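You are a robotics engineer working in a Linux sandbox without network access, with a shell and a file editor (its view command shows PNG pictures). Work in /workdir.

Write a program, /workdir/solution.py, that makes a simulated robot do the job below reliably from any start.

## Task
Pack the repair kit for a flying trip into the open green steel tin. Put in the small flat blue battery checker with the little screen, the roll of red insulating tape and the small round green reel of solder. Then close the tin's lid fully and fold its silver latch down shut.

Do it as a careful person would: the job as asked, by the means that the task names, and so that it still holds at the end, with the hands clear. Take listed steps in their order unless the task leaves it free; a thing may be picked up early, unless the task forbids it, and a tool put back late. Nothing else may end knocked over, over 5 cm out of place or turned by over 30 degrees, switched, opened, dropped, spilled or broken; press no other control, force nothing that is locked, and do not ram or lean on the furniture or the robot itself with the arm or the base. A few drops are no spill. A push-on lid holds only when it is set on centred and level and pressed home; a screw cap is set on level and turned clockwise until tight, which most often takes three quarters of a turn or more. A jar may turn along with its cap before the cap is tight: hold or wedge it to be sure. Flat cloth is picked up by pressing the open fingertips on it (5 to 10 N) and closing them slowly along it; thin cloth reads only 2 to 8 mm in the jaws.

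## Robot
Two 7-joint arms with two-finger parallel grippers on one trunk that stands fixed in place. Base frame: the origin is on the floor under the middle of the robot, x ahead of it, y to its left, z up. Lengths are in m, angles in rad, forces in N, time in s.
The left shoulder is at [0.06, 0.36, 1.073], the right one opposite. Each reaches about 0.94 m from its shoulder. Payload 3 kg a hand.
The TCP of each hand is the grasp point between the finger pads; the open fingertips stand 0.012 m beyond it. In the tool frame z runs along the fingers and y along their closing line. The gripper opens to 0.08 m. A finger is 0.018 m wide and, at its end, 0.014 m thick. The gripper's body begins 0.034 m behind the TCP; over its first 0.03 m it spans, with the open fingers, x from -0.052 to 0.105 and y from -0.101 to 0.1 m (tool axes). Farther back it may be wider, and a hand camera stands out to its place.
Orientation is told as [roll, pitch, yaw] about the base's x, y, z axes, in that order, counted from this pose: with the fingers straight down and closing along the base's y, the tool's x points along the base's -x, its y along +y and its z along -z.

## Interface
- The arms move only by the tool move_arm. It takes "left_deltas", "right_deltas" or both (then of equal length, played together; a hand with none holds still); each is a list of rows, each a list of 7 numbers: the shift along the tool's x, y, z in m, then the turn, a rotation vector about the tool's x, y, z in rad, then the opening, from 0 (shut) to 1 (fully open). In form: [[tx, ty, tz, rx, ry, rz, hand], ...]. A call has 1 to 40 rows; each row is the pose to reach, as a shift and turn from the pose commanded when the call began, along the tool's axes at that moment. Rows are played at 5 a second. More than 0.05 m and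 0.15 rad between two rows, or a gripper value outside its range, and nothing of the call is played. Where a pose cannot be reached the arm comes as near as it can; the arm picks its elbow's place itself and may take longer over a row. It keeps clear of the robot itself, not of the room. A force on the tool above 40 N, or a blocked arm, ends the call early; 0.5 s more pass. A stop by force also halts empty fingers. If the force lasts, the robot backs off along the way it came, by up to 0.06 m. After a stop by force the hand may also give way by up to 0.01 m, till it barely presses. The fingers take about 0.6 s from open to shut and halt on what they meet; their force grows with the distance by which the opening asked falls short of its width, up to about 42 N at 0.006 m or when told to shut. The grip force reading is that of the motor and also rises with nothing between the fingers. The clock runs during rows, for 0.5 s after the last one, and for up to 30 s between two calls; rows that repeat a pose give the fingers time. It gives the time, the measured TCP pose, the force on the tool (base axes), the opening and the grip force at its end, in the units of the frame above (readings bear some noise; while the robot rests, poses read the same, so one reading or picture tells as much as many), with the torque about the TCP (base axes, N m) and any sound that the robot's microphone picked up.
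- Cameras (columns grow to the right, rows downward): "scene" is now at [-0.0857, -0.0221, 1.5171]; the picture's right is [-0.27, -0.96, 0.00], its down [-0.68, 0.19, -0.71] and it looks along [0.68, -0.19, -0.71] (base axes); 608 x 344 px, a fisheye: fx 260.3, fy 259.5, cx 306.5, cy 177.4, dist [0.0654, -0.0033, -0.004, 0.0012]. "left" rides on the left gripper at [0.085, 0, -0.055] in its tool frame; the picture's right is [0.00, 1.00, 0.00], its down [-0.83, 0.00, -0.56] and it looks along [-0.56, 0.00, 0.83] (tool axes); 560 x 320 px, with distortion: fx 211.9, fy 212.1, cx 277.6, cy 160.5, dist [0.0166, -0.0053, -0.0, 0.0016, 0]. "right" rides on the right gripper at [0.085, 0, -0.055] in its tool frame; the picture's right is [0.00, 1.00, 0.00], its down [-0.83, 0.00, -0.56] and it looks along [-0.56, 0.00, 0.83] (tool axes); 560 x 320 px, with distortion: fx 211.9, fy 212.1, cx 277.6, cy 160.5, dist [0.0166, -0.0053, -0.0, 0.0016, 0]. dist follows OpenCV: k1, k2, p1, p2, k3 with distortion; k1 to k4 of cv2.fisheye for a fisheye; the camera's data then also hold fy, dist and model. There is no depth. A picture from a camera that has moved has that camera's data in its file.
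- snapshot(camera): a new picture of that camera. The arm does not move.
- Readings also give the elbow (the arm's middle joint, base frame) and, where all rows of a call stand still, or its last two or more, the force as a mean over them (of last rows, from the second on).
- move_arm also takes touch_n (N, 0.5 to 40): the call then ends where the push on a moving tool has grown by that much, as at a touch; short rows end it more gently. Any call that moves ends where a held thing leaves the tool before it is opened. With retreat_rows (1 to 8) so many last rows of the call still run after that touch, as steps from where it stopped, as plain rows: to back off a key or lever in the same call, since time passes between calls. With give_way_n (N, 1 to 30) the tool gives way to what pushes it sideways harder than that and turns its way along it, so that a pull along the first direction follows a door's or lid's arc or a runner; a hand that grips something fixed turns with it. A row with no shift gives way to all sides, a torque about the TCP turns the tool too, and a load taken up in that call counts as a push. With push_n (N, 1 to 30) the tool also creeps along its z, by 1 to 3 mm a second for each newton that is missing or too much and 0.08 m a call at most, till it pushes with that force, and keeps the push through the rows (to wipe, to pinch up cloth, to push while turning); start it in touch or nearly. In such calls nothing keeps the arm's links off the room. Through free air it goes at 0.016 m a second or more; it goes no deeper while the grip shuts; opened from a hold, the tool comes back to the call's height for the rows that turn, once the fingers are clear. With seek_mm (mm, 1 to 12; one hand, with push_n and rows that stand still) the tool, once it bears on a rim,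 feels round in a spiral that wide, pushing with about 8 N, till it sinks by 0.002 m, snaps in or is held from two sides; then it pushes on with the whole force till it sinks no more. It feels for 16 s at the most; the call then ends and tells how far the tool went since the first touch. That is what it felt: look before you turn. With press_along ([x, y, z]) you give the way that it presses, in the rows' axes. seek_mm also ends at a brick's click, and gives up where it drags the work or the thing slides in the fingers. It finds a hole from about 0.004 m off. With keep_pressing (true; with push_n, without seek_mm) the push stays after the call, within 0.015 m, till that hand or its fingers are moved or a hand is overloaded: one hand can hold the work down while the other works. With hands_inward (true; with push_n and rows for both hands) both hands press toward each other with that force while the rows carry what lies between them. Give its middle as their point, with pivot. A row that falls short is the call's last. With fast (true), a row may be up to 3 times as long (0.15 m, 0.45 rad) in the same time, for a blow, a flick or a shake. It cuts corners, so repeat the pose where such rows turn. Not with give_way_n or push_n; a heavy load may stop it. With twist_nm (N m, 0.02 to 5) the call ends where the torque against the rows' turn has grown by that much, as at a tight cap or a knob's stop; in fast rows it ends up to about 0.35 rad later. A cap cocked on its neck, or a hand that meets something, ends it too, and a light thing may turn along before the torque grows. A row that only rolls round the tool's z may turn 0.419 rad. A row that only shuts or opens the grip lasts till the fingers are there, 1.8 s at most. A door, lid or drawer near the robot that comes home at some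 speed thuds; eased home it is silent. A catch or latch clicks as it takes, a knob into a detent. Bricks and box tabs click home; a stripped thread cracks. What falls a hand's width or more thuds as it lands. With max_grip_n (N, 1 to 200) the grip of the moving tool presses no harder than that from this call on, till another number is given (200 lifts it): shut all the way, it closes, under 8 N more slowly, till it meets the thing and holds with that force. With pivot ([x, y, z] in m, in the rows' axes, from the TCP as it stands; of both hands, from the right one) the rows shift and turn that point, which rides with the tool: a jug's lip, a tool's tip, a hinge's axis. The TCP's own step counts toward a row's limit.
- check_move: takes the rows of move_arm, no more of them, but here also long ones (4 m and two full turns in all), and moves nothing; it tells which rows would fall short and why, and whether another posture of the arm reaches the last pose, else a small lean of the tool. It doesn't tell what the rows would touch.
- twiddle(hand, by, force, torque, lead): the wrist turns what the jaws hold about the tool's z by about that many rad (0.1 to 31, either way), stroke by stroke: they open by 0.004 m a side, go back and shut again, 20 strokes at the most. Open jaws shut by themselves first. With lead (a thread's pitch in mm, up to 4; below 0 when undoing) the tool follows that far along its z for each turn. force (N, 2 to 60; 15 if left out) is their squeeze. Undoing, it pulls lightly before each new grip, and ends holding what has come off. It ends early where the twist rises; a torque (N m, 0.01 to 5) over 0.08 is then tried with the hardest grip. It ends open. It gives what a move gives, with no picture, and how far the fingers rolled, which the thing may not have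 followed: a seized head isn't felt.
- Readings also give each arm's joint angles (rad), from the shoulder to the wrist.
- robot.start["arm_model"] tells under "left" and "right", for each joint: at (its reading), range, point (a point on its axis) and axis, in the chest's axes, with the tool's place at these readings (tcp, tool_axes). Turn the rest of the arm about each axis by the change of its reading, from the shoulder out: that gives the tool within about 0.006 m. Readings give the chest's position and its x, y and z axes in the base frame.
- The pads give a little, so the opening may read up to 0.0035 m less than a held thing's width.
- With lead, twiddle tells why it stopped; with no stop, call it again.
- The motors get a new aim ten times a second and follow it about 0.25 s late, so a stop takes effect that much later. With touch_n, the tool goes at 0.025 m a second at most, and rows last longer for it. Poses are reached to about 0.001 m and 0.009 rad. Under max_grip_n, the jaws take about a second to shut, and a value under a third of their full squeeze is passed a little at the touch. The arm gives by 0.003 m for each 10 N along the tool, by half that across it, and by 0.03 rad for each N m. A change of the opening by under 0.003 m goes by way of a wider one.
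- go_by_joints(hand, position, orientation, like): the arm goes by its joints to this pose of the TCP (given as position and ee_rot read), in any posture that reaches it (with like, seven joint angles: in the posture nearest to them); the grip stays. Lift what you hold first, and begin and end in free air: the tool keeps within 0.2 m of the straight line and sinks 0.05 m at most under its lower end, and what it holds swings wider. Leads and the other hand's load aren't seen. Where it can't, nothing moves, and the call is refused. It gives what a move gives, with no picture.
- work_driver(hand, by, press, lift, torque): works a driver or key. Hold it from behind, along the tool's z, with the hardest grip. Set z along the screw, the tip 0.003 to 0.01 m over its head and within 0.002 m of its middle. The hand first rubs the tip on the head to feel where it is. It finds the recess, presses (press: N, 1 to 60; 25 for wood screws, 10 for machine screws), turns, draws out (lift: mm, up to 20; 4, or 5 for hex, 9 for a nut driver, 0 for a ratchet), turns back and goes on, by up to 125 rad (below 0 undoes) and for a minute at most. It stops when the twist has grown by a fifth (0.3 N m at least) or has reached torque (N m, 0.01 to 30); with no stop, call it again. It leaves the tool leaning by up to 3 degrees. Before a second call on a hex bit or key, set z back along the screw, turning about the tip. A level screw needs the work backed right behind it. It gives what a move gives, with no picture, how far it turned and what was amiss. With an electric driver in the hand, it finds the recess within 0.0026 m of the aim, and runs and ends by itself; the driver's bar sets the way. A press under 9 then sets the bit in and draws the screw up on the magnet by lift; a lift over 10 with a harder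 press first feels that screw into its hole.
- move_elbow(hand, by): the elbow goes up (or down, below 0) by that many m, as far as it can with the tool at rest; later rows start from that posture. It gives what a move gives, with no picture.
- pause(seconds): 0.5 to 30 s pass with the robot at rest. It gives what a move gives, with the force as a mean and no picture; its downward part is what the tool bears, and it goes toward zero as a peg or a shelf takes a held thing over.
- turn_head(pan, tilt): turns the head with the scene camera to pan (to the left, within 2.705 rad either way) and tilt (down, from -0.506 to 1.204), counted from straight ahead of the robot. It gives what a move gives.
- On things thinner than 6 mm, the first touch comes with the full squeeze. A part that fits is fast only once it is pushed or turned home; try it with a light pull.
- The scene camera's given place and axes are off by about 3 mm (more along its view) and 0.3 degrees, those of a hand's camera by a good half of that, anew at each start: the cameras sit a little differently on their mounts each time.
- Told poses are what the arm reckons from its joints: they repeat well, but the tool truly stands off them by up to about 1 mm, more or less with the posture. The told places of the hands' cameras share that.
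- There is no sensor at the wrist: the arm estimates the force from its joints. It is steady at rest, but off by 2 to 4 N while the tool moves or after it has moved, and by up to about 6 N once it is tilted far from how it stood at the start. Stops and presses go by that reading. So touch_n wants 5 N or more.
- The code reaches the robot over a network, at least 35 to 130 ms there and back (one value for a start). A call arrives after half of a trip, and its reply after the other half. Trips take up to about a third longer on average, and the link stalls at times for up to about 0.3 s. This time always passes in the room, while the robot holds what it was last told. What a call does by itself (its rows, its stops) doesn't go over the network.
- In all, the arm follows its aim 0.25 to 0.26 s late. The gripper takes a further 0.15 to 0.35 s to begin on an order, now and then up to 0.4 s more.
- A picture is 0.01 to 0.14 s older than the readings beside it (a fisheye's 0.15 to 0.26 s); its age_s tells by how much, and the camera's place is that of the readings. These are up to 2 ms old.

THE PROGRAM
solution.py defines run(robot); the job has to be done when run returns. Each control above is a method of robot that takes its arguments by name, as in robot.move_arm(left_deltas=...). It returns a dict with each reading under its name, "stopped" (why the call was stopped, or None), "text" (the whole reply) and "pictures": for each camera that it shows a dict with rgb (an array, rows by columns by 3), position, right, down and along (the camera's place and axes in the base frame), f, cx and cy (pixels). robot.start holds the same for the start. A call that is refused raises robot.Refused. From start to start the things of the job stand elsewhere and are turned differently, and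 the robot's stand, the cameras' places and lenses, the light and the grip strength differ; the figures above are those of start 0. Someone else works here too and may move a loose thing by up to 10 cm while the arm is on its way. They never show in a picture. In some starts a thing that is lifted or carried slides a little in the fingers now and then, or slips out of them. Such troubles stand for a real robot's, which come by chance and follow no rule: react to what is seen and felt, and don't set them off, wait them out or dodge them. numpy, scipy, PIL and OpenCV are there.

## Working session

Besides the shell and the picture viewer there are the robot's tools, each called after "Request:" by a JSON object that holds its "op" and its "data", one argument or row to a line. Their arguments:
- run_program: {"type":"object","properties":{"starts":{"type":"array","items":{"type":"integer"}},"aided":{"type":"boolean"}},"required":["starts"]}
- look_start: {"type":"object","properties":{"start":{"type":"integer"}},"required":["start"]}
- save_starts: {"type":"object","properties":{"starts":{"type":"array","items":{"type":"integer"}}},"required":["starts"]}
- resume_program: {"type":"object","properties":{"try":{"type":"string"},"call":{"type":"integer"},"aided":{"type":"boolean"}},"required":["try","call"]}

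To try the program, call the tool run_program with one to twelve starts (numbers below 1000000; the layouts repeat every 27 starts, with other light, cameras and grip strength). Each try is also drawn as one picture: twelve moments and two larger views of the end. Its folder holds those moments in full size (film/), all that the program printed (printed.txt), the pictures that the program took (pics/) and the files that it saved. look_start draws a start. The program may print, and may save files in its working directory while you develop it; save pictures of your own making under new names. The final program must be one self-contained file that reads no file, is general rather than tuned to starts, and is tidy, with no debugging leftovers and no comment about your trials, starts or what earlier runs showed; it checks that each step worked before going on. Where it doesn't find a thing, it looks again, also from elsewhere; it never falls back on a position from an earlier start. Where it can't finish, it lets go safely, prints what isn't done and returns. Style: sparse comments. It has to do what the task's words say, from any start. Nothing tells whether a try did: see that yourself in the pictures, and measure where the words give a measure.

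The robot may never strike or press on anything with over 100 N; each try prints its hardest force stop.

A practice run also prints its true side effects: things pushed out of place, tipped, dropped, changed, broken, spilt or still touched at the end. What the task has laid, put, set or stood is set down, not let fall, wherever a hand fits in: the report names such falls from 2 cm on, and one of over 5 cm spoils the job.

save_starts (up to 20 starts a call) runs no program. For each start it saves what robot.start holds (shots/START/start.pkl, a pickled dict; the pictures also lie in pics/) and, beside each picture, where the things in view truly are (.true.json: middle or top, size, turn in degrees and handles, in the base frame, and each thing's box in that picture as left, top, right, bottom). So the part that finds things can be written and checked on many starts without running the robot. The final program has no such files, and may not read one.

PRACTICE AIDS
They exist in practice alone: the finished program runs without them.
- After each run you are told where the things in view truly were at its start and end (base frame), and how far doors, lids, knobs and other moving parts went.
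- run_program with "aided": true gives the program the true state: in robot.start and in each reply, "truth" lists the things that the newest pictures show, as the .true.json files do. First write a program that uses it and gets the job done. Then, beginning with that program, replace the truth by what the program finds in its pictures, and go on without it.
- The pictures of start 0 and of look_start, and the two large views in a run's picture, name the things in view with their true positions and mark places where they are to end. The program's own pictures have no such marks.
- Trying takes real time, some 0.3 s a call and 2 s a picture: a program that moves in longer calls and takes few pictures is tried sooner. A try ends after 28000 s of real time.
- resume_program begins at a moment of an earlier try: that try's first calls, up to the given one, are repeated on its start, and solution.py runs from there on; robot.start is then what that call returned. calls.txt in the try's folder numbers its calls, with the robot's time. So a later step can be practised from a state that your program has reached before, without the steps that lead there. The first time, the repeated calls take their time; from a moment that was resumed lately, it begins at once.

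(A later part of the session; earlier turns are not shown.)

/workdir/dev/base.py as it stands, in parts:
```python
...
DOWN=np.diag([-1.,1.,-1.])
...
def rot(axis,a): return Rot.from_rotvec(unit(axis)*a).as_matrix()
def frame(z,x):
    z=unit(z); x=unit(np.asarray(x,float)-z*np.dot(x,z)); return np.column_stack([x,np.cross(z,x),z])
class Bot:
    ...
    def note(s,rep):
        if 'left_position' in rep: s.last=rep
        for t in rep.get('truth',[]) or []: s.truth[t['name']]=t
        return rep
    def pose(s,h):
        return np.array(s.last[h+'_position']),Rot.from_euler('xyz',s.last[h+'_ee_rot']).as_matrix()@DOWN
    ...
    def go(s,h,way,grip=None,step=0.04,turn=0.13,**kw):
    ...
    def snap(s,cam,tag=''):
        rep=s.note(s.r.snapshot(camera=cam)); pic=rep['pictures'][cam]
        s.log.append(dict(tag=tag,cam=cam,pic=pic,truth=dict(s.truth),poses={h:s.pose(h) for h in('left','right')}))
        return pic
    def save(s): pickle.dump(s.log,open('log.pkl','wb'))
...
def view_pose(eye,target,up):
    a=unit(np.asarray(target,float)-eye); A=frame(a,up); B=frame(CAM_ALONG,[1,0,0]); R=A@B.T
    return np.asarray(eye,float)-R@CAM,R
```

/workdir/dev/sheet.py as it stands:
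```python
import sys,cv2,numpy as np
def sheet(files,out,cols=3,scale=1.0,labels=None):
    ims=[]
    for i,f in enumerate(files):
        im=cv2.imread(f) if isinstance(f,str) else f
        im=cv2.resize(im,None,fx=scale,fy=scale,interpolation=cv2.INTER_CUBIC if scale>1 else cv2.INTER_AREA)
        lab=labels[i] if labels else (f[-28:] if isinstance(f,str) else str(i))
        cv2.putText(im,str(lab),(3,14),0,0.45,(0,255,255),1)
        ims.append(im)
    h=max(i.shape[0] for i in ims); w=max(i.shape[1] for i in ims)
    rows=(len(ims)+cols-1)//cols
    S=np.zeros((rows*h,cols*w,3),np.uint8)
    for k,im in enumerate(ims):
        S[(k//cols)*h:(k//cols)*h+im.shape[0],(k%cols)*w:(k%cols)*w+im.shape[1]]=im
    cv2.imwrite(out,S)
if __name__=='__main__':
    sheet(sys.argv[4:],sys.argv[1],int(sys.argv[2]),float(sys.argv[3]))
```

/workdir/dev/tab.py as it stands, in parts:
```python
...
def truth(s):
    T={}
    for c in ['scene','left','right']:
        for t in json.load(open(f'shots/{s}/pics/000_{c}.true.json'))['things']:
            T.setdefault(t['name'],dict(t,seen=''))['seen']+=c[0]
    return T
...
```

Request:
{"op": "run_program", "data": {
  "starts": [1],
  "aided": true
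}}

```text
start 1: the program ran to its end; ended at 27 s after 19 calls; force stops 0; side effects: none; picture: runs/004_start1/film.png
truly, at the start (base frame, m): pack checker middle [0.637, 0.18, 0.913], turned 104.0 degrees; steel battery tin middle [0.608, -0.055, 0.967], turned -94.0 degrees; insulating tape middle [0.566, -0.406, 0.909], turned -21.0 degrees; solder reel middle [0.614, -0.32, 0.911], turned 92.0 degrees; battery tin lid middle [0.688, -0.06, 1.104], turned to 98.0 degrees (shut 0.0, open 98.0); battery tin latch middle [0.71, -0.062, 1.191], turned to 100.0 degrees (shut 0.0, open 100.0)
truly, at the end (base frame, m): pack checker middle [0.637, 0.18, 0.913], turned 104.0 degrees; steel battery tin middle [0.608, -0.055, 0.967], turned -94.0 degrees; insulating tape middle [0.566, -0.406, 0.909], turned -21.0 degrees; solder reel middle [0.614, -0.32, 0.911], turned 92.0 degrees; battery tin lid middle [0.688, -0.06, 1.104], turned to 98.0 degrees (shut 0.0, open 98.0); battery tin latch middle [0.71, -0.062, 1.191], turned to 100.0 degrees (shut 0.0, open 100.0)
truly, parts that move: battery tin lid turns from 0 (shut) to 98 (open) degrees: 98 at the start, 98 to 98 on the way, 98 at the end; battery tin latch turns from 0 (shut) to 100 (open) degrees: 100 at the start, 100 to 100 on the way, 100 at the end; second drone motor turns from 0 (shut) to 360 (open) degrees: -0 at the start, -0 to -0 on the way, -0 at the end
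ould fall short': 'row 2 (row 2: the arm is stretched; short by 0.154 m and 0.0 rad; no clear posture reaches the last pose from here)', 'truth': [{'name': 'pack checker', 'centre': [0.637, 0.18, 0.913], 'size': [0.062, 0.088, 0.027], 'yaw': 104.0, 'tilt': 0, 'foot_top_z': [0.9, 0.927]}, {'name': 'steel battery tin', 'centre': [0.608, -0.055, 0.967], 'size': [0.22, 0.136, 0.135], 'yaw': -94.0, 'tilt': 0, 'foot_top_z': [0.9, 1.035]}, {'name': 'insulating tape', 'centre': [0.566, -0.406, 0.909], 'size': [0.062, 0.062, 0.019], 'yaw': -21.0, 'tilt': 0, 'foot_top_z': [0.9, 0.919]}, {'name': 'solder reel', 'centre': [0.614, -0.32, 0.911], 'size': [0.048, 0.048, 0.022], 'yaw': 92.0, 'tilt': 0, 'foot_top_z': [0.9, 0.922]}, {'name': 'battery tin lid', 'centre': [0.688, -0.06, 1.104], 'handles': [[0.717, -0.063, 1.133]], 'moves': 'turns', 'axis': [0.07, 1.0, 0.0], 'pivot': [0.677, -0.06, 1.037], 'now': 98.0, 'shut_open': [0.0, 98.0]}, {'name': 'battery tin latch', 'centre': [0.71, -0.062, 1.191], 'handles': [[0.725, -0.063, 1.207]], 'moves': 'turns', 'axis': [0.07, 1.0, 0.0], 'pivot': [0.696, -0.061, 1.168], 'now': 100.0, 'shut_open': [0.0, 100.0]}, {'name': 'pack C yellow plug', 'centre': [0.9, 0.068, 1.01], 'size': [0.016, 0.008, 0.016], 'yaw': 5.0, 'tilt': 84, 'foot_top_z': [1.001, 1.019]}], 'pictures': {}}
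go right t=11.0 p=[ 0.3994 -0.1197  1.3001] err=0.0007 0.000 F=[1.6, -0.1, 1.3] w=0.08 g=0.1 stop=None ["right joints allow a turn about the tool's z of: [1.571, -5.236]"]
go left t=12.0 p=[0.4    0.2007 1.3001] err=0.0007 0.003 F=[-1.1, 1.4, 1.0] w=0.08 g=0.1 stop=None ["left joints allow a turn about the tool's z of: [5.411, -1.745]"]
go right t=16.3 p=[ 0.3602 -0.037   1.3112] err=0.0007 0.004 F=[4.4, 3.8, 1.9] w=0.08 g=0.1 stop=None ["right joints allow a turn about the tool's z of: [1.396, -4.887]"]
go left t=18.3 p=[0.3996 0.2001 1.3   ] err=0.0004 0.003 F=[-1.1, 0.7, 0.8] w=0.08 g=0.1 stop=None ["left joints allow a turn about the tool's z of: [4.538, -4.014]"]
go left t=20.3 p=[0.4    0.2008 1.2998] err=0.0008 0.004 F=[-0.7, 0.2, 1.8] w=0.08 g=0.0 stop=None ["left joints allow a turn about the tool's z of: [3.84, -3.316]"]
go left t=23.6 p=[0.4002 0.2005 1.2996] err=0.0007 0.004 F=[-1.5, 0.5, -0.1] w=0.08 g=0.1 stop=None ["left joints allow a turn about the tool's z of: [5.411, -1.745]"]
go left t=26.7 p=[0.3999 0.2006 1.3003] err=0.0007 0.002 F=[-2.1, 0.1, 1.3] w=0.08 g=0.1 stop=None ["left joints allow a turn about the tool's z of: [6.283, -0.175]"]
```

```bash
cd /workdir; ls -R runs/004_start1 | head -60; cat runs/004_start1/calls.txt | cut -c1-150; cut -c1-400 runs/004_start1/printed.txt | head -8; python3 dev/sheet.py /tmp/a.png 2 1.6 $(ls runs/004_start1/pics/*right.png | tail -n +2)
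```

```text
runs/004_start1:
calls.txt
film
film.png
log.pkl
pics
printed.txt
solution.py

runs/004_start1/film:
00_0s.png
01_0s.png
02_7s.png
03_7s.png
04_7s.png
05_16s.png
06_16s.png
07_24s.png
08_24s.png
09_24s.png
10_27s.png
11_27s.png

runs/004_start1/pics:
000_left.json
000_left.png
000_right.json
000_right.png
000_scene.json
000_scene.png
003_right.json
003_right.png
006_right.json
006_right.png
008_right.json
008_right.png
014_right.json
014_right.png
016_right.json
016_right.png
018_right.json
018_right.png
022_right.json
022_right.png
1 1.8 s move_arm
2 4.7 s move_arm
3 4.7 s snapshot
4 7.5 s move_arm
5 7.5 s snapshot
6 9.1 s move_arm
7 9.1 s snapshot
8 9.2 s check_move
9 11.0 s move_arm
10 12.0 s move_arm
11 16.3 s move_arm
12 16.4 s snapshot
13 18.3 s move_arm
14 18.4 s snapshot
15 20.3 s move_arm
16 20.4 s snapshot
17 23.6 s move_arm
18 26.7 s move_arm
19 26.8 s snapshot
['pack checker', 'steel battery tin', 'insulating tape', 'solder reel', 'battery tin lid', 'battery tin latch']
go left t=1.8 p=[0.4002 0.2499 1.35  ] err=0.0002 0.005 F=[-2.8, -1.8, 0.4] w=0.08 g=0.0 stop=None ["left joints allow a turn about the tool's z of: [5.411, -1.92]"]
go right t=4.7 p=[ 0.6123 -0.0591  1.2207] err=0.0005 0.004 F=[-0.1, 0.2, 1.3] w=0.08 g=0.1 stop=None ["right joints allow a turn about the tool's z of: [1.571, -4.363]"]
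go right t=7.5 p=[ 0.6004 -0.0597  1.2441] err=0.0009 0.003 F=[1.6, -0.1, 0.0] w=0.08 g=0.0 stop=None ["right joints allow a turn about the tool's z of: [1.396, -4.363]"]
go right t=9.1 p=[ 0.4776 -0.0602  1.0949] err=0.0008 0.003 F=[0.8, 0.2, 1.9] w=0.08 g=0.1 stop=None ["right joints allow a turn about the tool's z of: [1.396, -5.061]"]
{'stopped': None, 'text': 'right hand would fall short: row 2 (row 2: the arm is stretched; short by 0.154 m and 0.0 rad; no clear posture reaches the last pose from here)', 'right hand would fall short': 'row 2 (row 2: the arm is stretched; short by 0.154 m and 0.0 rad; no clear posture reaches the last pose from here)', 'truth': [{'name': 'pack checker', 'centre': [0.637, 0.18, 0.913], 'size': [
go right t=11.0 p=[ 0.3994 -0.1197  1.3001] err=0.0007 0.000 F=[1.6, -0.1, 1.3] w=0.08 g=0.1 stop=None ["right joints allow a turn about the tool's z of: [1.571, -5.236]"]
go left t=12.0 p=[0.4    0.2007 1.3001] err=0.0007 0.003 F=[-1.1, 1.4, 1.0] w=0.08 g=0.1 stop=None ["left joints allow a turn about the tool's z of: [5.411, -1.745]"]
```

View /tmp/a.png

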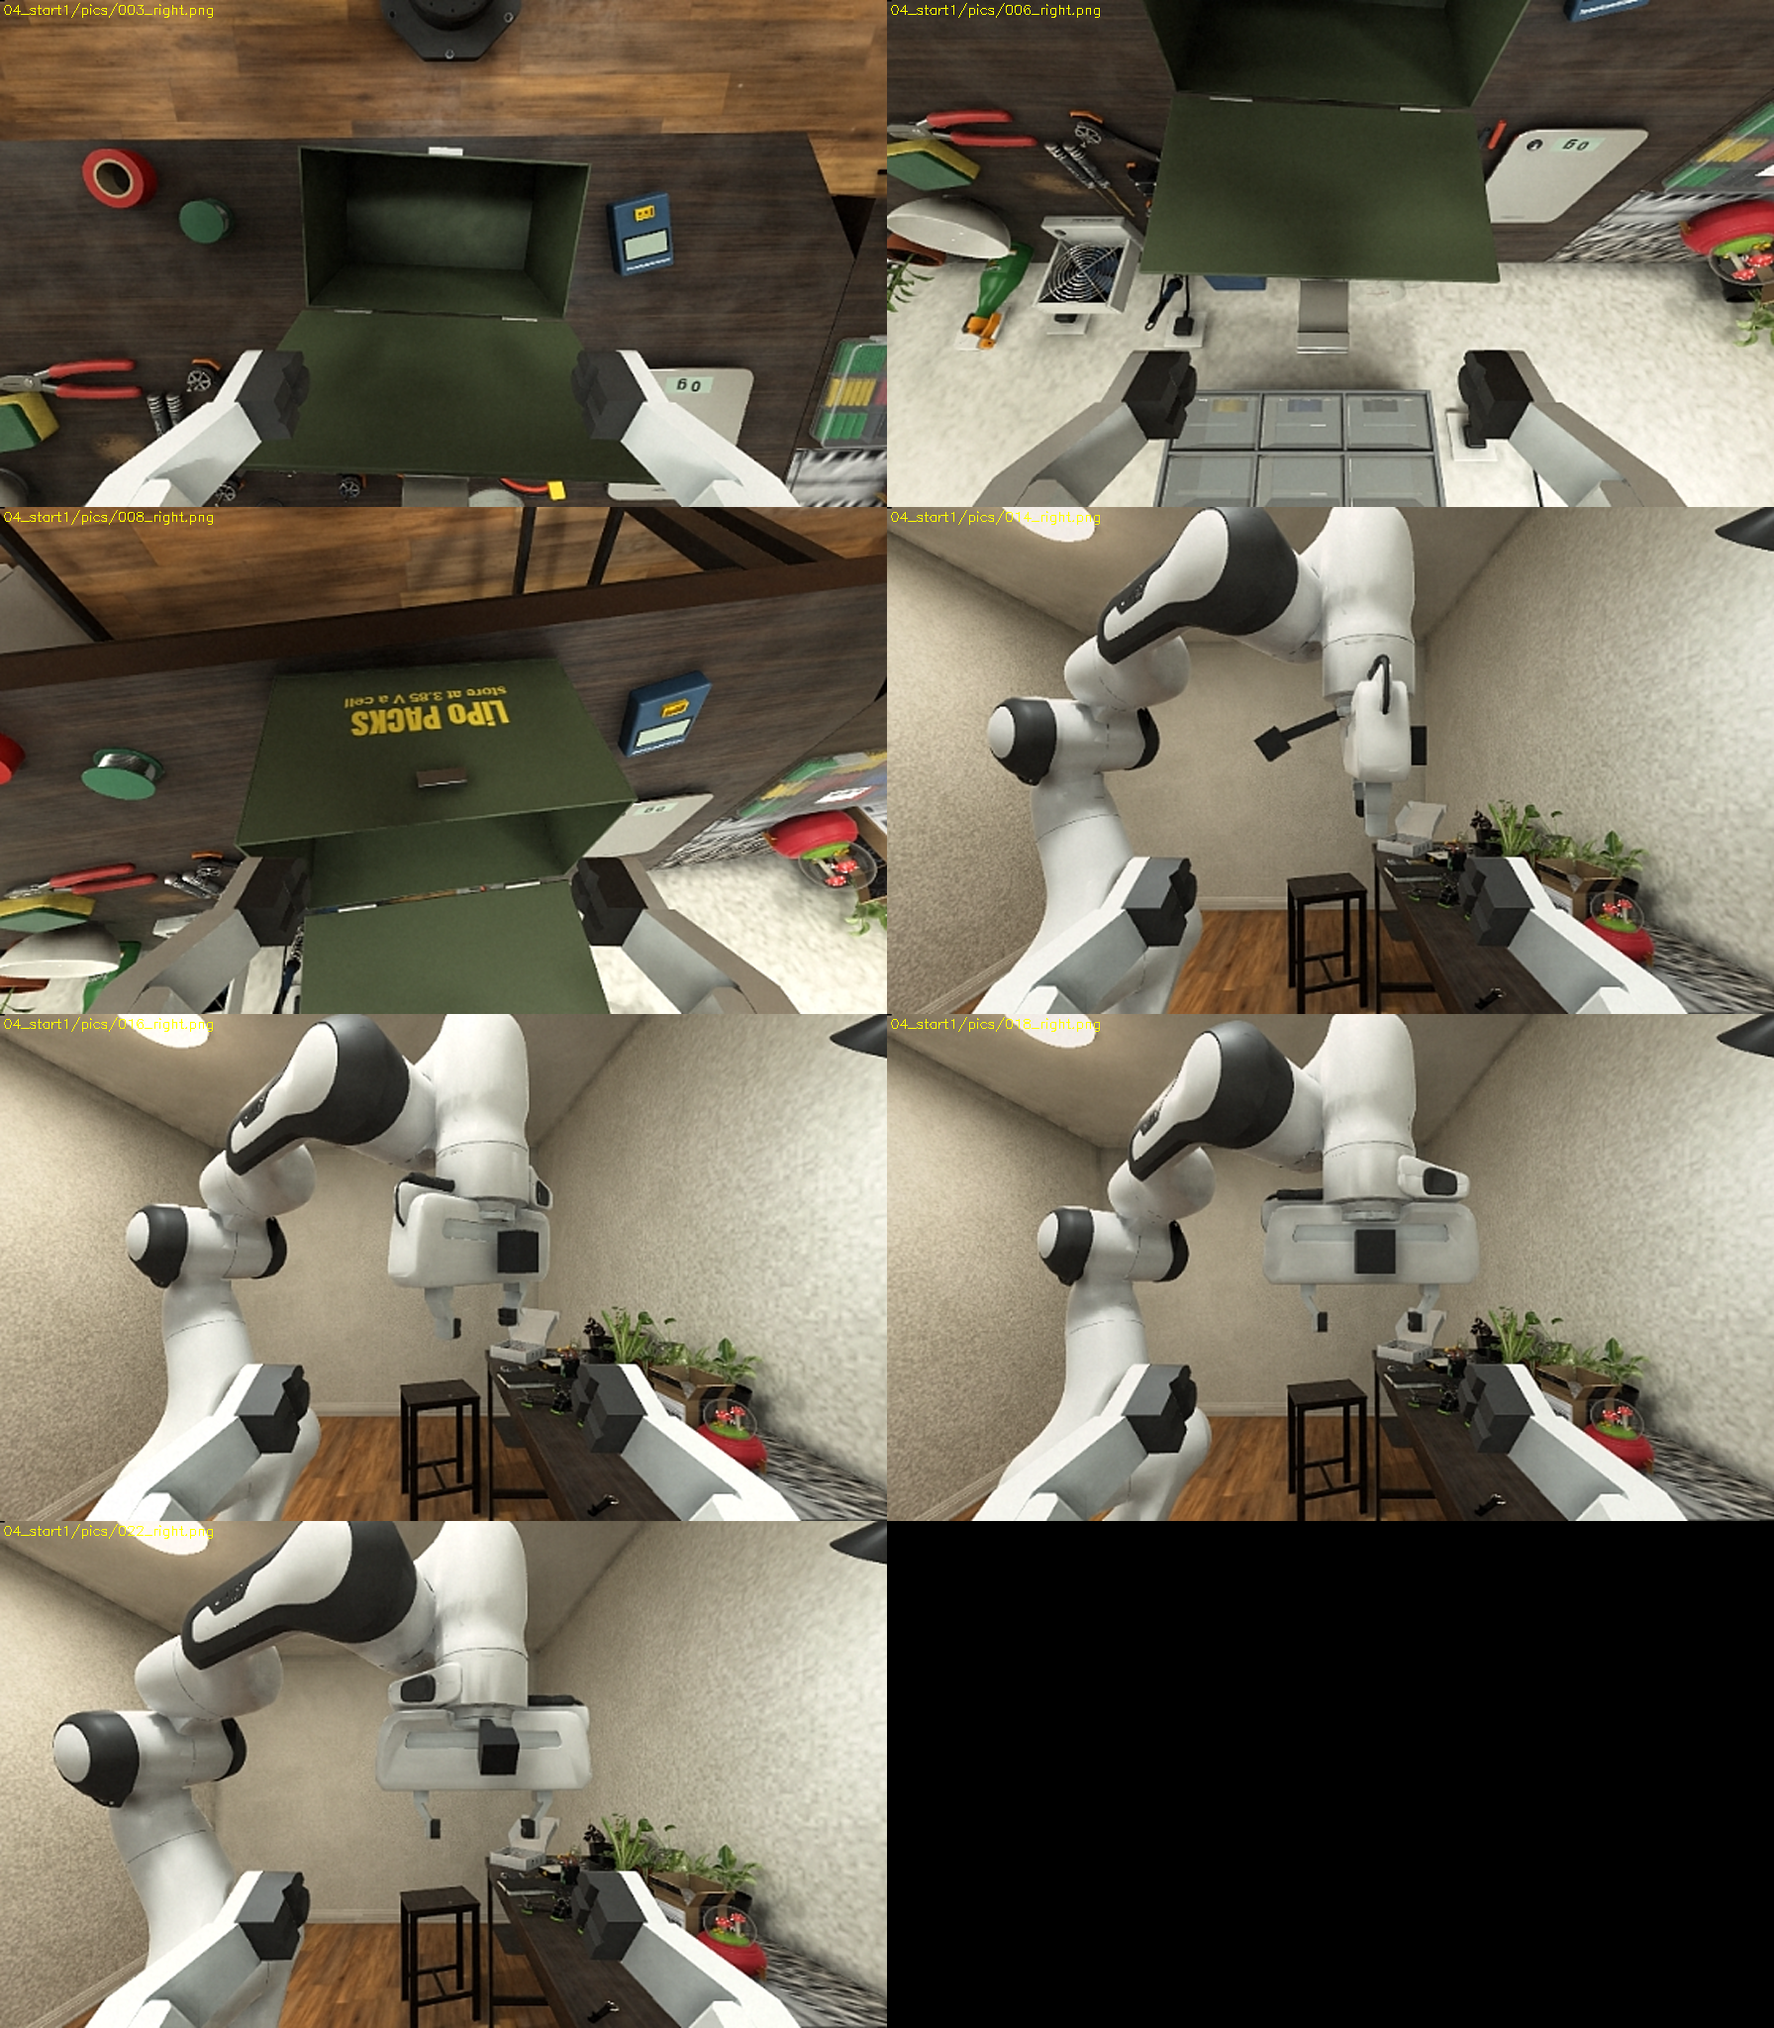

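View /workdir/runs/004_start1/film.png

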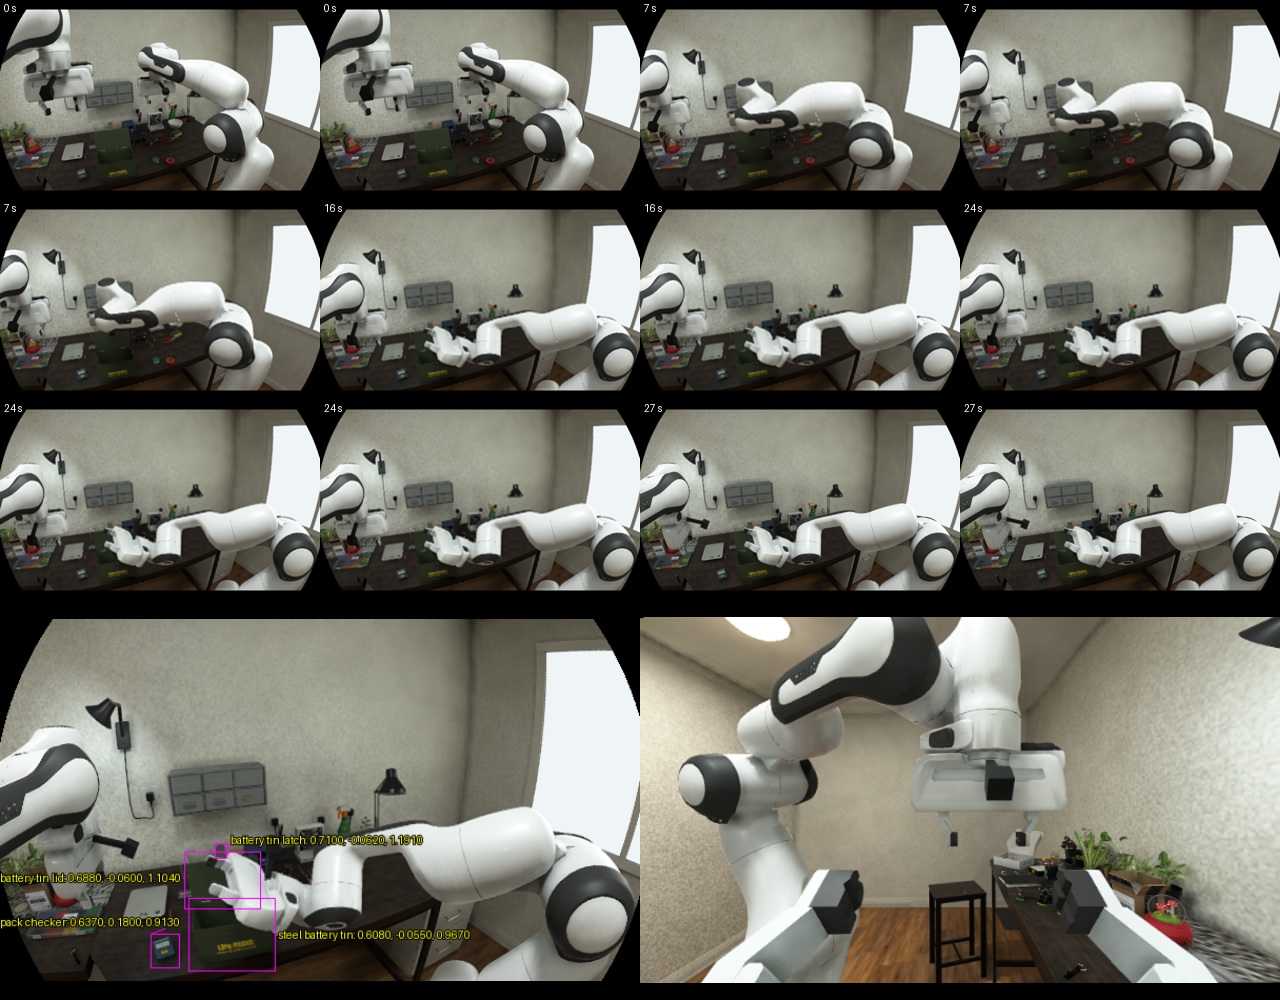

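```bash
cd /workdir; cat > dev/cam.py <<'E'
import numpy as np, cv2
def project(pic,P):
    d=np.asarray(P,float)-pic['position']
    x,y,z=d@pic['right'],d@pic['down'],d@pic['along']
    k=pic['dist']
    if pic['model']=='fisheye':
        r=np.hypot(x,y)+1e-12; t=np.arctan2(r,z); t2=t*t
        s=t*(1+t2*(k[0]+t2*(k[1]+t2*(k[2]+t2*k[3]))))/r
        u,v=x*s,y*s
    else:
        z=np.maximum(z,1e-3); x,y=x/z,y/z; r2=np.minimum(x*x+y*y,4.0)
        s=1+r2*(k[0]+r2*(k[1]+r2*k[4]))
        u=x*s+2*k[2]*x*y+k[3]*(r2+2*x*x); v=y*s+k[2]*(r2+2*y*y)+2*k[3]*x*y
    return np.stack([pic['cx']+pic['f']*u,pic['cy']+pic['fy']*v],-1)
def ray(pic,uv):
    K=np.array([[pic['f'],0,pic['cx']],[0,pic['fy'],pic['cy']],[0,0,1]]); uv=np.asarray(uv,float).reshape(-1,1,2)
    n=(cv2.fisheye.undistortPoints(uv,K,np.array(pic['dist'],float)) if pic['model']=='fisheye' else cv2.undistortPoints(uv,K,np.array(pic['dist'],float))).reshape(-1,2)
    return n[:,:1]*pic['right']+n[:,1:]*pic['down']+pic['along']
def ortho(pic,o,a,b,ra,rb,res,grid=0.01):
    A=np.arange(ra[0],ra[1],res); B=np.arange(rb[0],rb[1],res)
    P=np.asarray(o)+A[None,:,None]*np.asarray(a)+B[:,None,None]*np.asarray(b)
    uv=project(pic,P).astype(np.float32)
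    im=cv2.remap(pic['rgb'][...,::-1].copy(),uv[...,0],uv[...,1],cv2.INTER_CUBIC)
    if grid:
        ov=im.copy()
        for t in np.arange(np.ceil(ra[0]/grid),ra[1]/grid):
            x=int(round((t*grid-ra[0])/res)); cv2.line(ov,(x,0),(x,im.shape[0]),(0,0,255) if t%5==0 else (255,200,0),1)
            if t%2==0: cv2.putText(im,str(int(round(t*grid*1000))),(x+1,10),0,0.35,(255,0,255),1);cv2.putText(ov,str(int(round(t*grid*1000))),(x+1,10),0,0.35,(255,0,255),1)
        for t in np.arange(np.ceil(rb[0]/grid),rb[1]/grid):
            y=int(round((t*grid-rb[0])/res)); cv2.line(ov,(0,y),(im.shape[1],y),(0,0,255) if t%5==0 else (255,200,0),1)
            if t%2==0: cv2.putText(im,str(int(round(t*grid*1000))),(1,y-1),0,0.35,(255,0,255),1);cv2.putText(ov,str(int(round(t*grid*1000))),(1,y-1),0,0.35,(255,0,255),1)
        im=cv2.addWeighted(im,0.7,ov,0.3,0)
    return im
E
cat > /tmp/m.py <<'E'
import sys; sys.path.insert(0,'dev')
from cam import *; from sheet import sheet
import pickle
L=pickle.load(open('runs/004_start1/log.pkl','rb'))
ims=[]
e=L[3]; p,R=e['poses']['left']; ims.append(ortho(e['pic'],p,R[:,0],R[:,2],(-.09,.13),(-.24,.03),0.0004))
e=L[6]; p,R=e['poses']['left']; ims.append(ortho(e['pic'],p+R[:,0]*0.02,R[:,1],R[:,2],(-.125,.125),(-.24,.03),0.0004))
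sheet(ims,'/tmp/a.png',2,1,labels=['',''])
E
python3 /tmp/m.py
```

```text
(no output)
```

View /tmp/a.png

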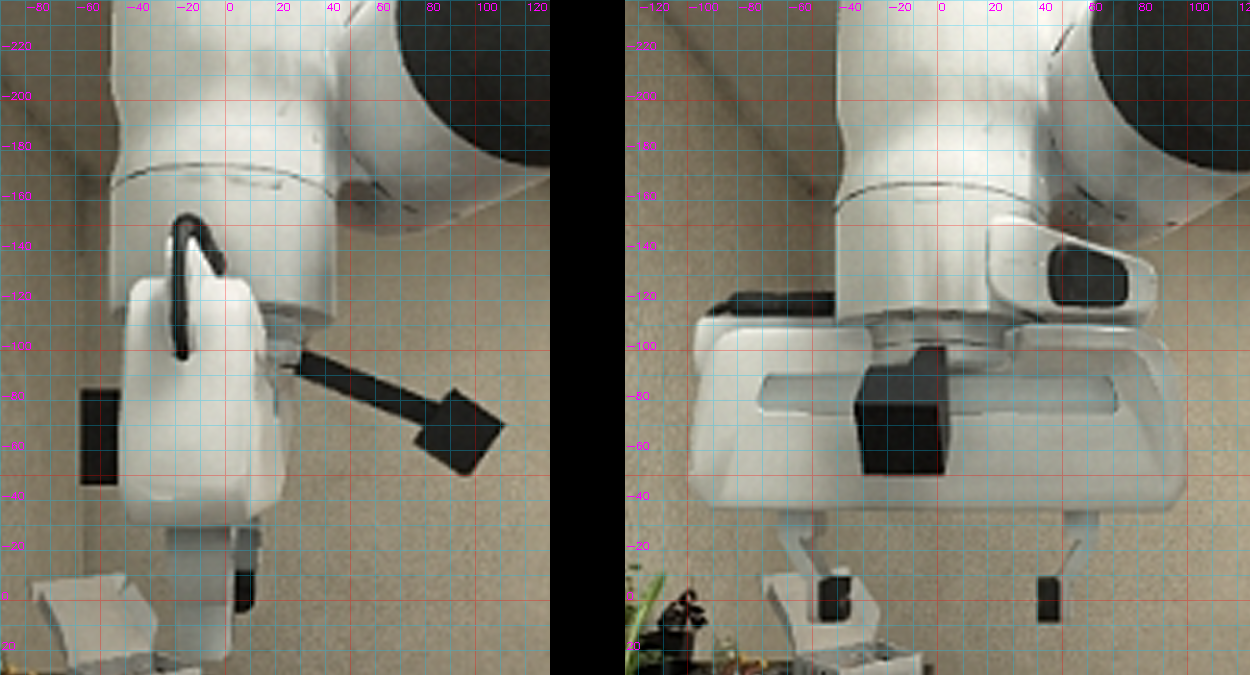

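```bash
cd /workdir; cat > /tmp/exp.py <<'E'
def run(robot):
    b=Bot(robot)
    T=b.truth['steel battery tin']; c=np.array([*T['centre'][:2],0.9]); A=rot(Z,np.radians(T['yaw']))
    W=lambda x,y,z: c+A@np.array([x,y,z])
    robot.turn_head(pan=0,tilt=0.7)
    b.go('left',[([0.40,0.3,1.35],DOWN)])
    s=np.array(b.truth['solder reel']['centre'])
    b.go('right',[(s+[0,0,0.12],DOWN),(s+[0,0,0.006],DOWN)]); b.snap('right')
    b.go('right',[(s+[0,0,0.006],DOWN)],grip=0.0); b.snap('right')
    R=frame(-Z,-A[:,1])
    b.go('right',[(s+[0,0,0.3],DOWN),(W(0,-0.018,0.3),R),(W(0,-0.018,0.19),R)]); b.snap('right')
    b.go('right',[(W(0,-0.018,0.025),R)],touch_n=6,step=0.005); b.snap('right'); b.snap('scene')
    p,_=b.pose('right'); print('tin frame',A.T@(p-c))
    b.go('right',[(p+[0,0,0.002],R)])
    b.go('right',[(p+[0,0,0.002],R)],grip=0.8); b.snap('right')
    b.go('right',[(W(0,-0.018,0.3),R)]); b.snap('right')
    b.save()
E
cat dev/base.py /tmp/exp.py > solution.py
```

```text
(no output)
```

Request:
{"op": "run_program", "data": {
  "starts": [1],
  "aided": true
}}

```text
start 1: the program ran to its end; ended at 23 s after 16 calls; force stops 0; side effects: none; picture: runs/005_start1/film.png
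truly, at the start (base frame, m): pack checker middle [0.637, 0.18, 0.913], turned 104.0 degrees; steel battery tin middle [0.608, -0.055, 0.967], turned -94.0 degrees; insulating tape middle [0.566, -0.406, 0.909], turned -21.0 degrees; solder reel middle [0.614, -0.32, 0.911], turned 92.0 degrees; battery tin lid middle [0.688, -0.06, 1.104], turned to 98.0 degrees (shut 0.0, open 98.0); battery tin latch middle [0.71, -0.062, 1.191], turned to 100.0 degrees (shut 0.0, open 100.0)
truly, at the end (base frame, m): pack checker middle [0.637, 0.18, 0.913], turned 104.0 degrees; steel battery tin middle [0.608, -0.055, 0.967], turned -94.0 degrees; insulating tape middle [0.566, -0.406, 0.909], turned -21.0 degrees; solder reel middle [0.59, -0.054, 0.915], turned 88.0 degrees; battery tin lid middle [0.688, -0.06, 1.104], turned to 98.0 degrees (shut 0.0, open 98.0); battery tin latch middle [0.71, -0.062, 1.191], turned to 100.0 degrees (shut 0.0, open 100.0); pack C yellow plug middle [0.9, 0.068, 1.01], turned 5.0 degrees; 9 mm heat-shrink tube middle [0.847, 0.15, 0.904], turned -93.0 degrees; 9 mm heat-shrink tube middle [0.835, 0.167, 0.904], turned -85.0 degrees
truly, parts that move: battery tin lid turns from 0 (shut) to 98 (open) degrees: 98 at the start, 98 to 98 on the way, 98 at the end; battery tin latch turns from 0 (shut) to 100 (open) degrees: 100 at the start, 100 to 100 on the way, 100 at the end; second drone motor turns from 0 (shut) to 360 (open) degrees: -0 at the start, -0 to -0 on the way, -0 at the end; second drone motor turns from 0 (shut) to 360 (open) degrees: -0 at the start, -0 to -0 on the way, -0 at the end; second drone motor turns from 0 (shut) to 360 (open) degrees: -0 at the start, -0 to -0 on the way, -0 at the end; second drone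 motor turns from 0 (shut) to 360 (open) degrees: -0 at the start, -0 to -0 on the way, -0 at the end; second drone motor turns from 0 (shut) to 360 (open) degrees: -0 at the start, -0 to -0 on the way, -0 at the end; kitchen scale tare button slides from 0 (shut) to 2 (open) mm: -0 at the start, -0 to -0 on the way, -0 at the end
go left t=3.3 p=[0.3995 0.3007 1.3495] err=0.0010 0.005 F=[-1.6, -0.3, -0.2] w=0.08 g=0.1 stop=None ["left joints allow a turn about the tool's z of: [5.411, -3.491]"]
go right t=6.2 p=[ 0.6136 -0.3201  0.9172] err=0.0005 0.002 F=[0.3, -0.1, 1.4] w=0.08 g=0.1 stop=None ["right joints allow a turn about the tool's z of: [2.094, -3.84]"]
go right t=8.0 p=[ 0.6136 -0.3204  0.9168] err=0.0006 0.002 F=[0.9, -0.1, 0.6] w=0.0469 g=31.6 stop=None ["right joints allow a turn about the tool's z of: [2.094, -3.84]"]
go right t=12.2 p=[ 0.5898 -0.0532  1.0903] err=0.0007 0.002 F=[0.8, -0.3, 1.3] w=0.0469 g=31.8 stop=None ["right joints allow a turn about the tool's z of: [1.396, -4.363]"]
go right t=18.9 p=[ 0.5891 -0.0532  0.9522] err=0.0272 0.003 F=[0.9, 0.7, 2.1] w=0.0469 g=31.4 stop=stopped in row 30 (right hand): the force on the tool changed by as much as was asked; the commanded pose now lies on the row's line, as far along as the tool got ["right joints allow a turn about the tool's z of: [1.571, -4.887]", "stopped in row 30 (right hand): the force on the tool changed by as much as was asked; the commanded pose now lies on the row's line, as far along as the tool got"]
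tin frame [-0.00047722 -0.01897952  0.0522    ]
go right t=19.7 p=[ 0.5898 -0.0533  0.9539] err=0.0008 0.003 F=[0.5, 0.3, -0.2] w=0.0469 g=31.4 stop=None ["right joints allow a turn about the tool's z of: [1.571, -4.887]"]
go right t=20.9 p=[ 0.5897 -0.0533  0.954 ] err=0.0006 0.003 F=[0.8, 0.3, 0.9] w=0.0639 g=0.1 stop=None ["right joints allow a turn about the tool's z of: [1.571, -4.887]"]
go right t=22.9 p=[ 0.5894 -0.0536  1.1999] err=0.0007 0.002 F=[1.6, -0.6, 0.7] w=0.0639 g=0.0 stop=None ["right joints allow a turn about the tool's z of: [1.396, -4.189]"]
```

```bash
cd /workdir; cat > /tmp/exp.py <<'E'
def run(robot):
    b=Bot(robot)
    T=b.truth['steel battery tin']; c=np.array([*T['centre'][:2],0.9]); A=rot(Z,np.radians(T['yaw']))
    W=lambda x,y,z: c+A@np.array([x,y,z])
    def lid(x,s,n,a):
        a=np.radians(a); return W(x,0.069-s*np.cos(a)+n*np.sin(a),0.137+s*np.sin(a)+n*np.cos(a))
    def st():
        b.snap('left'); t=b.truth
        print('   lid',t['battery tin lid']['now'],'latch',t['battery tin latch']['now'],t['battery tin latch']['pivot'],t['battery tin latch']['centre'],t['battery tin latch']['handles'],'tin',t['steel battery tin']['centre'],t['steel battery tin']['yaw'])
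    robot.turn_head(pan=0,tilt=0.7)
    p,R=view_pose(np.array([0.50,0.27,1.15]),W(0,0,0.15),[-0.5,0,1])
    b.go('left',[([0.40,0.3,1.35],DOWN),(p,R)]); st()
    R=frame(-Z,A[:,0])
    b.go('right',[(W(0.075,0.0,0.36),DOWN),(W(0.075,0.11,0.34),R)],grip=0)
    b.go('right',[(lid(0.075,0.13,0.025,98),R)],touch_n=8); st()
    for a in (90,80,65,45,25,10):
        b.go('right',[(lid(0.075,0.125,0.016,a),R)],step=0.006,touch_n=15); robot.pause(seconds=1); st()
        if b.truth['battery tin lid']['now']<5: break
    b.go('right',[(W(0.075,0,0.3),R)]); st()
    b.save()
E
cat dev/base.py /tmp/exp.py > solution.py
```

```text
(no output)
```

Request:
{"op": "run_program", "data": {
  "starts": [1],
  "aided": true
}}

```text
start 1: the program ran to its end; ended at 22 s after 14 calls; force stops 0; side effects: none; picture: runs/006_start1/film.png
truly, at the start (base frame, m): pack checker middle [0.637, 0.18, 0.913], turned 104.0 degrees; steel battery tin middle [0.608, -0.055, 0.967], turned -94.0 degrees; insulating tape middle [0.566, -0.406, 0.909], turned -21.0 degrees; solder reel middle [0.614, -0.32, 0.911], turned 92.0 degrees; battery tin lid middle [0.688, -0.06, 1.104], turned to 98.0 degrees (shut 0.0, open 98.0); battery tin latch middle [0.71, -0.062, 1.191], turned to 100.0 degrees (shut 0.0, open 100.0)
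truly, at the end (base frame, m): pack checker middle [0.637, 0.18, 0.913], turned 104.0 degrees; steel battery tin middle [0.608, -0.055, 0.967], turned -94.0 degrees; insulating tape middle [0.566, -0.406, 0.909], turned -21.0 degrees; solder reel middle [0.614, -0.32, 0.911], turned 92.0 degrees; battery tin lid middle [0.609, -0.055, 1.038], turned to -0.0 degrees (shut 0.0, open 98.0); battery tin latch middle [0.519, -0.049, 1.045], turned to 92.5 degrees (shut 0.0, open 100.0); kitchen scale tare button middle [0.839, 0.215, 0.919], slid to -0.0 (shut 0.0, open 0.002); 9 mm heat-shrink tube middle [0.835, 0.167, 0.904], turned -85.0 degrees; second drone motor middle [0.816, -0.188, 0.919], turned to -0.0 degrees (shut 0.0, open 360.0); 9 mm heat-shrink tube middle [0.847, 0.15, 0.904], turned -93.0 degrees; bottle opener middle [0.655, 0.504, 0.906], turned -146.0 degrees; red battery lead middle [0.898, 0.025, 1.0]; pack C yellow plug middle [0.9, 0.068, 1.01], turned 5.0 degrees; black battery lead middle [0.903, 0.024, 1.003]; clockwise orange propeller middle [0.862, -0.106, 0.904], turned -90.0 degrees; balance lead middle [0.91, 0.023, 0.979]
truly, parts that move: battery tin lid turns from 0 (shut) to 98 (open) degrees: 98 at the start, -0 to 98 on the way, -0 at the end; battery tin latch turns from 0 (shut) to 100 (open) degrees: 100 at the start, 92.5 to 100 on the way, 92.5 at the end; case clip turns from 0 (shut) to 90 (open) degrees: -0 at the start, -0 to -0 on the way, -0 at the end; second drone motor turns from 0 (shut) to 360 (open) degrees: -0 at the start, -0 to -0 on the way, -0 at the end; second drone motor turns from 0 (shut) to 360 (open) degrees: -0 at the start, -0 to -0 on the way, -0 at the end; second drone motor turns from 0 (shut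) to 360 (open) degrees: -0 at the start, -0 to -0 on the way, -0 at the end; kitchen scale tare button slides from 0 (shut) to 2 (open) mm: -0 at the start, -0 to -0 on the way, -0 at the end; second drone motor turns from 0 (shut) to 360 (open) degrees: -0 at the start, -0 to -0 on the way, -0 at the end
go left t=6.5 p=[0.5428 0.2004 1.0899] err=0.0007 0.004 F=[0.7, -1.0, 1.4] w=0.08 g=0.1 stop=None ["left joints allow a turn about the tool's z of: [3.84, -1.745]"]
   lid 98.0 latch 100.0 [0.696, -0.061, 1.168] [0.71, -0.062, 1.191] [[0.725, -0.063, 1.207]] tin [0.608, -0.055, 0.967] -94.0
go right t=10.7 p=[ 0.7119 -0.1374  1.2403] err=0.0007 0.005 F=[1.7, -0.1, 1.7] w=0.0 g=25.0 stop=None ["right joints allow a turn about the tool's z of: [3.316, -2.618]"]
go right t=14.4 p=[ 0.7141 -0.1376  1.1619] err=0.0004 0.002 F=[2.1, -1.2, 2.0] w=0.0 g=25.2 stop=None ["right joints allow a turn about the tool's z of: [3.316, -2.618]"]
   lid 98.0 latch 100.0 [0.696, -0.061, 1.168] [0.71, -0.062, 1.191] [[0.725, -0.063, 1.207]] tin [0.608, -0.055, 0.967] -94.0
go right t=16.1 p=[ 0.6871 -0.1357  1.1643] err=0.0023 0.002 F=[2.5, -0.3, 5.5] w=0.0 g=25.1 stop=None ["right joints allow a turn about the tool's z of: [3.316, -2.618]"]
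   lid 88.4 latch 100.0 [0.674, -0.06, 1.169] [0.684, -0.06, 1.195] [[0.696, -0.061, 1.212]] tin [0.608, -0.055, 0.967] -94.0
go right t=19.1 p=[ 0.6658 -0.1343  1.1631] err=0.0003 0.000 F=[0.8, 0.3, 1.1] w=0.0 g=24.7 stop=None ["right joints allow a turn about the tool's z of: [3.142, -2.618]"]
   lid -0.0 latch 92.5 [0.545, -0.051, 1.038] [0.519, -0.049, 1.045] [[0.5, -0.047, 1.055]] tin [0.608, -0.055, 0.967] -94.0
go right t=21.6 p=[ 0.6025 -0.1296  1.1997] err=0.0005 0.002 F=[1.2, 0.8, 1.1] w=0.0 g=24.3 stop=None ["right joints allow a turn about the tool's z of: [3.142, -2.443]"]
   lid -0.0 latch 92.5 [0.545, -0.051, 1.038] [0.519, -0.049, 1.045] [[0.5, -0.047, 1.055]] tin [0.608, -0.055, 0.967] -94.0
```

```bash
cd /workdir; cat > /tmp/exp.py <<'E'
def run(robot):
    b=Bot(robot)
    T=b.truth['steel battery tin']; c=np.array([*T['centre'][:2],0.9]); A=rot(Z,np.radians(T['yaw']))
    W=lambda x,y,z: c+A@np.array([x,y,z])
    def lid(x,s,n,a):
        a=np.radians(a); return W(x,0.069-s*np.cos(a)+n*np.sin(a),0.137+s*np.sin(a)+n*np.cos(a))
    def latch(u,v,a,be):
        f=np.radians(a+be-90); return lid(0,0.132,0.001,a)+A@np.array([0,-u*np.cos(f)+v*np.sin(f),u*np.sin(f)+v*np.cos(f)])
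    def hand(g):
        g=np.radians(g); return frame(-A@np.array([0,-np.cos(g),np.sin(g)]),A@np.array([0,-np.sin(g),-np.cos(g)]))
    def st():
        b.snap('left'); t=b.truth
        print('   lid',t['battery tin lid']['now'],'latch',t['battery tin latch']['now'],'tin',t['steel battery tin']['centre'],t['steel battery tin']['yaw'])
    robot.turn_head(pan=0,tilt=0.7)
    p,R=view_pose(W(-0.16,0.09,0.28),W(0,0.09,0.26),[0,0,1])
    b.go('left',[([0.40,0.3,1.35],DOWN),(p+[0,0,0.1],R),(p,R)]); st()
    p,R=view_pose(W(-0.26,-0.065,0.15),W(0,-0.03,0.15),[0,0,1])
    b.go('left',[(W(-0.3,-0.03,0.3),R),(p,R)]); st()
    g=latch(0.03,0.008,98,100); R=hand(90)
    b.go('right',[(g+[0,0,0.07],R),(g,R)],grip=0.8); b.snap('right')
    b.go('right',[(g,R)],grip=0.0,max_grip_n=10); b.snap('right'); st()
    for a0,a1 in ((98,60),(60,30),(30,6),(6,0)):
        b.go('right',[(latch(0.03,0.008,a,100),R) for a in np.linspace(a0,a1,8)[1:]]); st(); b.snap('right')
    b.go('right',[(latch(0.03,0.008,0,be),R) for be in np.linspace(100,40,8)[1:]],touch_n=15); st(); b.snap('right')
    p,_=b.pose('right')
    b.go('right',[(p,R)],grip=0.8); st()
    b.go('right',[(W(0,-0.13,0.15),R)]); b.go('right',[(W(0,-0.13,0.115),R)],grip=0); st()
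    b.go('right',[(W(0,-0.076,0.115),R)],touch_n=10,step=0.004); st()
    b.go('right',[(W(0,-0.13,0.115),R),(W(0,-0.13,0.25),R)]); st()
    p,R=view_pose(W(-0.17,-0.085,0.12),W(0,-0.07,0.12),[0,0,1])
    b.go('right',[(W(0.2,-0.13,0.35),DOWN)])
    b.go('left',[(p+A@[0,-0.03,0],R)]); st()
    b.save()
E
cat dev/base.py /tmp/exp.py > solution.py
```

```text
(no output)
```

Request:
{"op": "run_program", "data": {
  "starts": [1],
  "aided": true
}}

```text
start 1: the program ran to its end; ended at 38 s after 37 calls; force stops 1, the hardest at 46 N; side effects: none; picture: runs/007_start1/film.png
truly, at the start (base frame, m): pack checker middle [0.637, 0.18, 0.913], turned 104.0 degrees; steel battery tin middle [0.608, -0.055, 0.967], turned -94.0 degrees; insulating tape middle [0.566, -0.406, 0.909], turned -21.0 degrees; solder reel middle [0.614, -0.32, 0.911], turned 92.0 degrees; battery tin lid middle [0.688, -0.06, 1.104], turned to 98.0 degrees (shut 0.0, open 98.0); battery tin latch middle [0.71, -0.062, 1.191], turned to 100.0 degrees (shut 0.0, open 100.0)
truly, at the end (base frame, m): pack checker middle [0.637, 0.18, 0.913], turned 104.0 degrees; steel battery tin middle [0.63, -0.057, 0.967], turned -93.0 degrees; insulating tape middle [0.566, -0.406, 0.909], turned -21.0 degrees; solder reel middle [0.614, -0.32, 0.911], turned 92.0 degrees; battery tin lid middle [0.631, -0.057, 1.038], turned to -0.0 degrees (shut 0.0, open 98.0); battery tin latch middle [0.54, -0.052, 1.034], turned to 68.1 degrees (shut 0.0, open 100.0); kitchen scale tare button middle [0.839, 0.215, 0.919], slid to -0.0 (shut 0.0, open 0.002); pack C yellow plug middle [0.9, 0.068, 1.01], turned 5.0 degrees; red battery lead middle [0.898, 0.025, 1.0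]; black battery lead middle [0.903, 0.024, 1.003]; balance lead middle [0.91, 0.023, 0.979]; battery pack middle [0.9, 0.0, 0.937], turned -90.0 degrees; kitchen scale middle [0.925, 0.27, 0.909], turned -90.0 degrees; steel parts tray middle [0.945, 0.105, 0.907], turned -90.0 degrees; clockwise orange propeller middle [0.862, -0.106, 0.904], turned -90.0 degrees
truly, parts that move: battery tin lid turns from 0 (shut) to 98 (open) degrees: 98 at the start, -0 to 98 on the way, -0 at the end; battery tin latch turns from 0 (shut) to 100 (open) degrees: 100 at the start, 32.7 to 100 on the way, 68.1 at the end; second drone motor turns from 0 (shut) to 360 (open) degrees: -0 at the start, -0 to -0 on the way, -0 at the end; case clip turns from 0 (shut) to 90 (open) degrees: -0 at the start, -0 to -0 on the way, -0 at the end; kitchen scale tare button slides from 0 (shut) to 2 (open) mm: -0 at the start, -0 to -0 on the way, -0 at the end
right t=26.7 p=[ 0.518  -0.0512  1.0196] err=0.0016 0.005 F=[0.7, -0.1, 2.0] w=0.0639 g=0.0 stop=None ["right joints allow a turn about the tool's z of: [1.396, -4.189]", 'the left wrist leant on something, up to 7 N', 'stops so far: 2, the hardest at 46 N']
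   lid -0.0 latch 63.5 tin [0.61, -0.056, 0.967] -94.0
go right t=27.7 p=[ 0.4779 -0.0471  1.05  ] err=0.0012 0.004 F=[1.3, 0.0, 2.6] w=0.0639 g=0.0 stop=None ["right joints allow a turn about the tool's z of: [1.222, -4.363]", 'the left wrist leant on something, up to 10 N', 'stops so far: 2, the hardest at 46 N']
go right t=28.9 p=[ 0.4778 -0.0473  1.0148] err=0.0015 0.005 F=[1.7, -0.7, 2.3] w=0.052 g=0.2 stop=None ["right joints allow a turn about the tool's z of: [1.222, -4.363]", 'the left wrist leant on something, up to 12 N', 'stops so far: 2, the hardest at 46 N']
   lid -0.0 latch 63.5 tin [0.61, -0.056, 0.967] -94.0
go right t=33.1 p=[ 0.5314 -0.0507  1.0143] err=0.0015 0.005 F=[-1.7, -0.8, 0.9] w=0.0166 g=9.1 stop=None ["right joints allow a turn about the tool's z of: [1.396, -4.363]", 'the left wrist leant on something, up to 8 N', 'stops so far: 2, the hardest at 46 N']
   lid 6.6 latch 32.7 tin [0.63, -0.057, 0.967] -94.0
go right t=34.2 p=[ 0.4974 -0.0486  1.0166] err=0.1348 0.007 F=[0.0, 0.2, 2.4] w=0.0 g=0.0 stop=stopped in row 3 (right hand): the held thing left the tool; the commanded pose is now the measured one ["right joints allow a turn about the tool's z of: [1.222, -4.189]", 'the left wrist leant on something, up to 31 N', 'heard: thud', 'stops so far: 2, the hardest at 46 N', 'stopped in row 3 (right hand): the held thing left the tool; the commanded pose is now the measured one']
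   lid -0.0 latch 68.1 tin [0.63, -0.057, 0.967] -93.0
go right t=36.5 p=[ 0.4654 -0.2454  1.2493] err=0.0012 0.005 F=[1.4, 0.5, 2.5] w=0.0 g=1.7 stop=None ["right joints allow a turn about the tool's z of: [1.92, -5.061]", 'the left wrist leant on something, up to 11 N', 'stops so far: 2, the hardest at 46 N']
go left t=37.4 p=[0.5779 0.1588 1.0801] err=0.1781 0.066 F=[0.2, -3.7, 0.6] w=0.08 g=0.0 stop=stopped in row 2 (left hand): the arm was blocked; the commanded pose is now the measured one ["left joints allow a turn about the tool's z of: [4.712, -1.396]", 'the left wrist leant on something, up to 38 N', 'stops so far: 3, the hardest at 46 N', 'stopped in row 2 (left hand): the arm was blocked; the commanded pose is now the measured one']
   lid -0.0 latch 68.1 tin [0.63, -0.057, 0.967] -93.0
```

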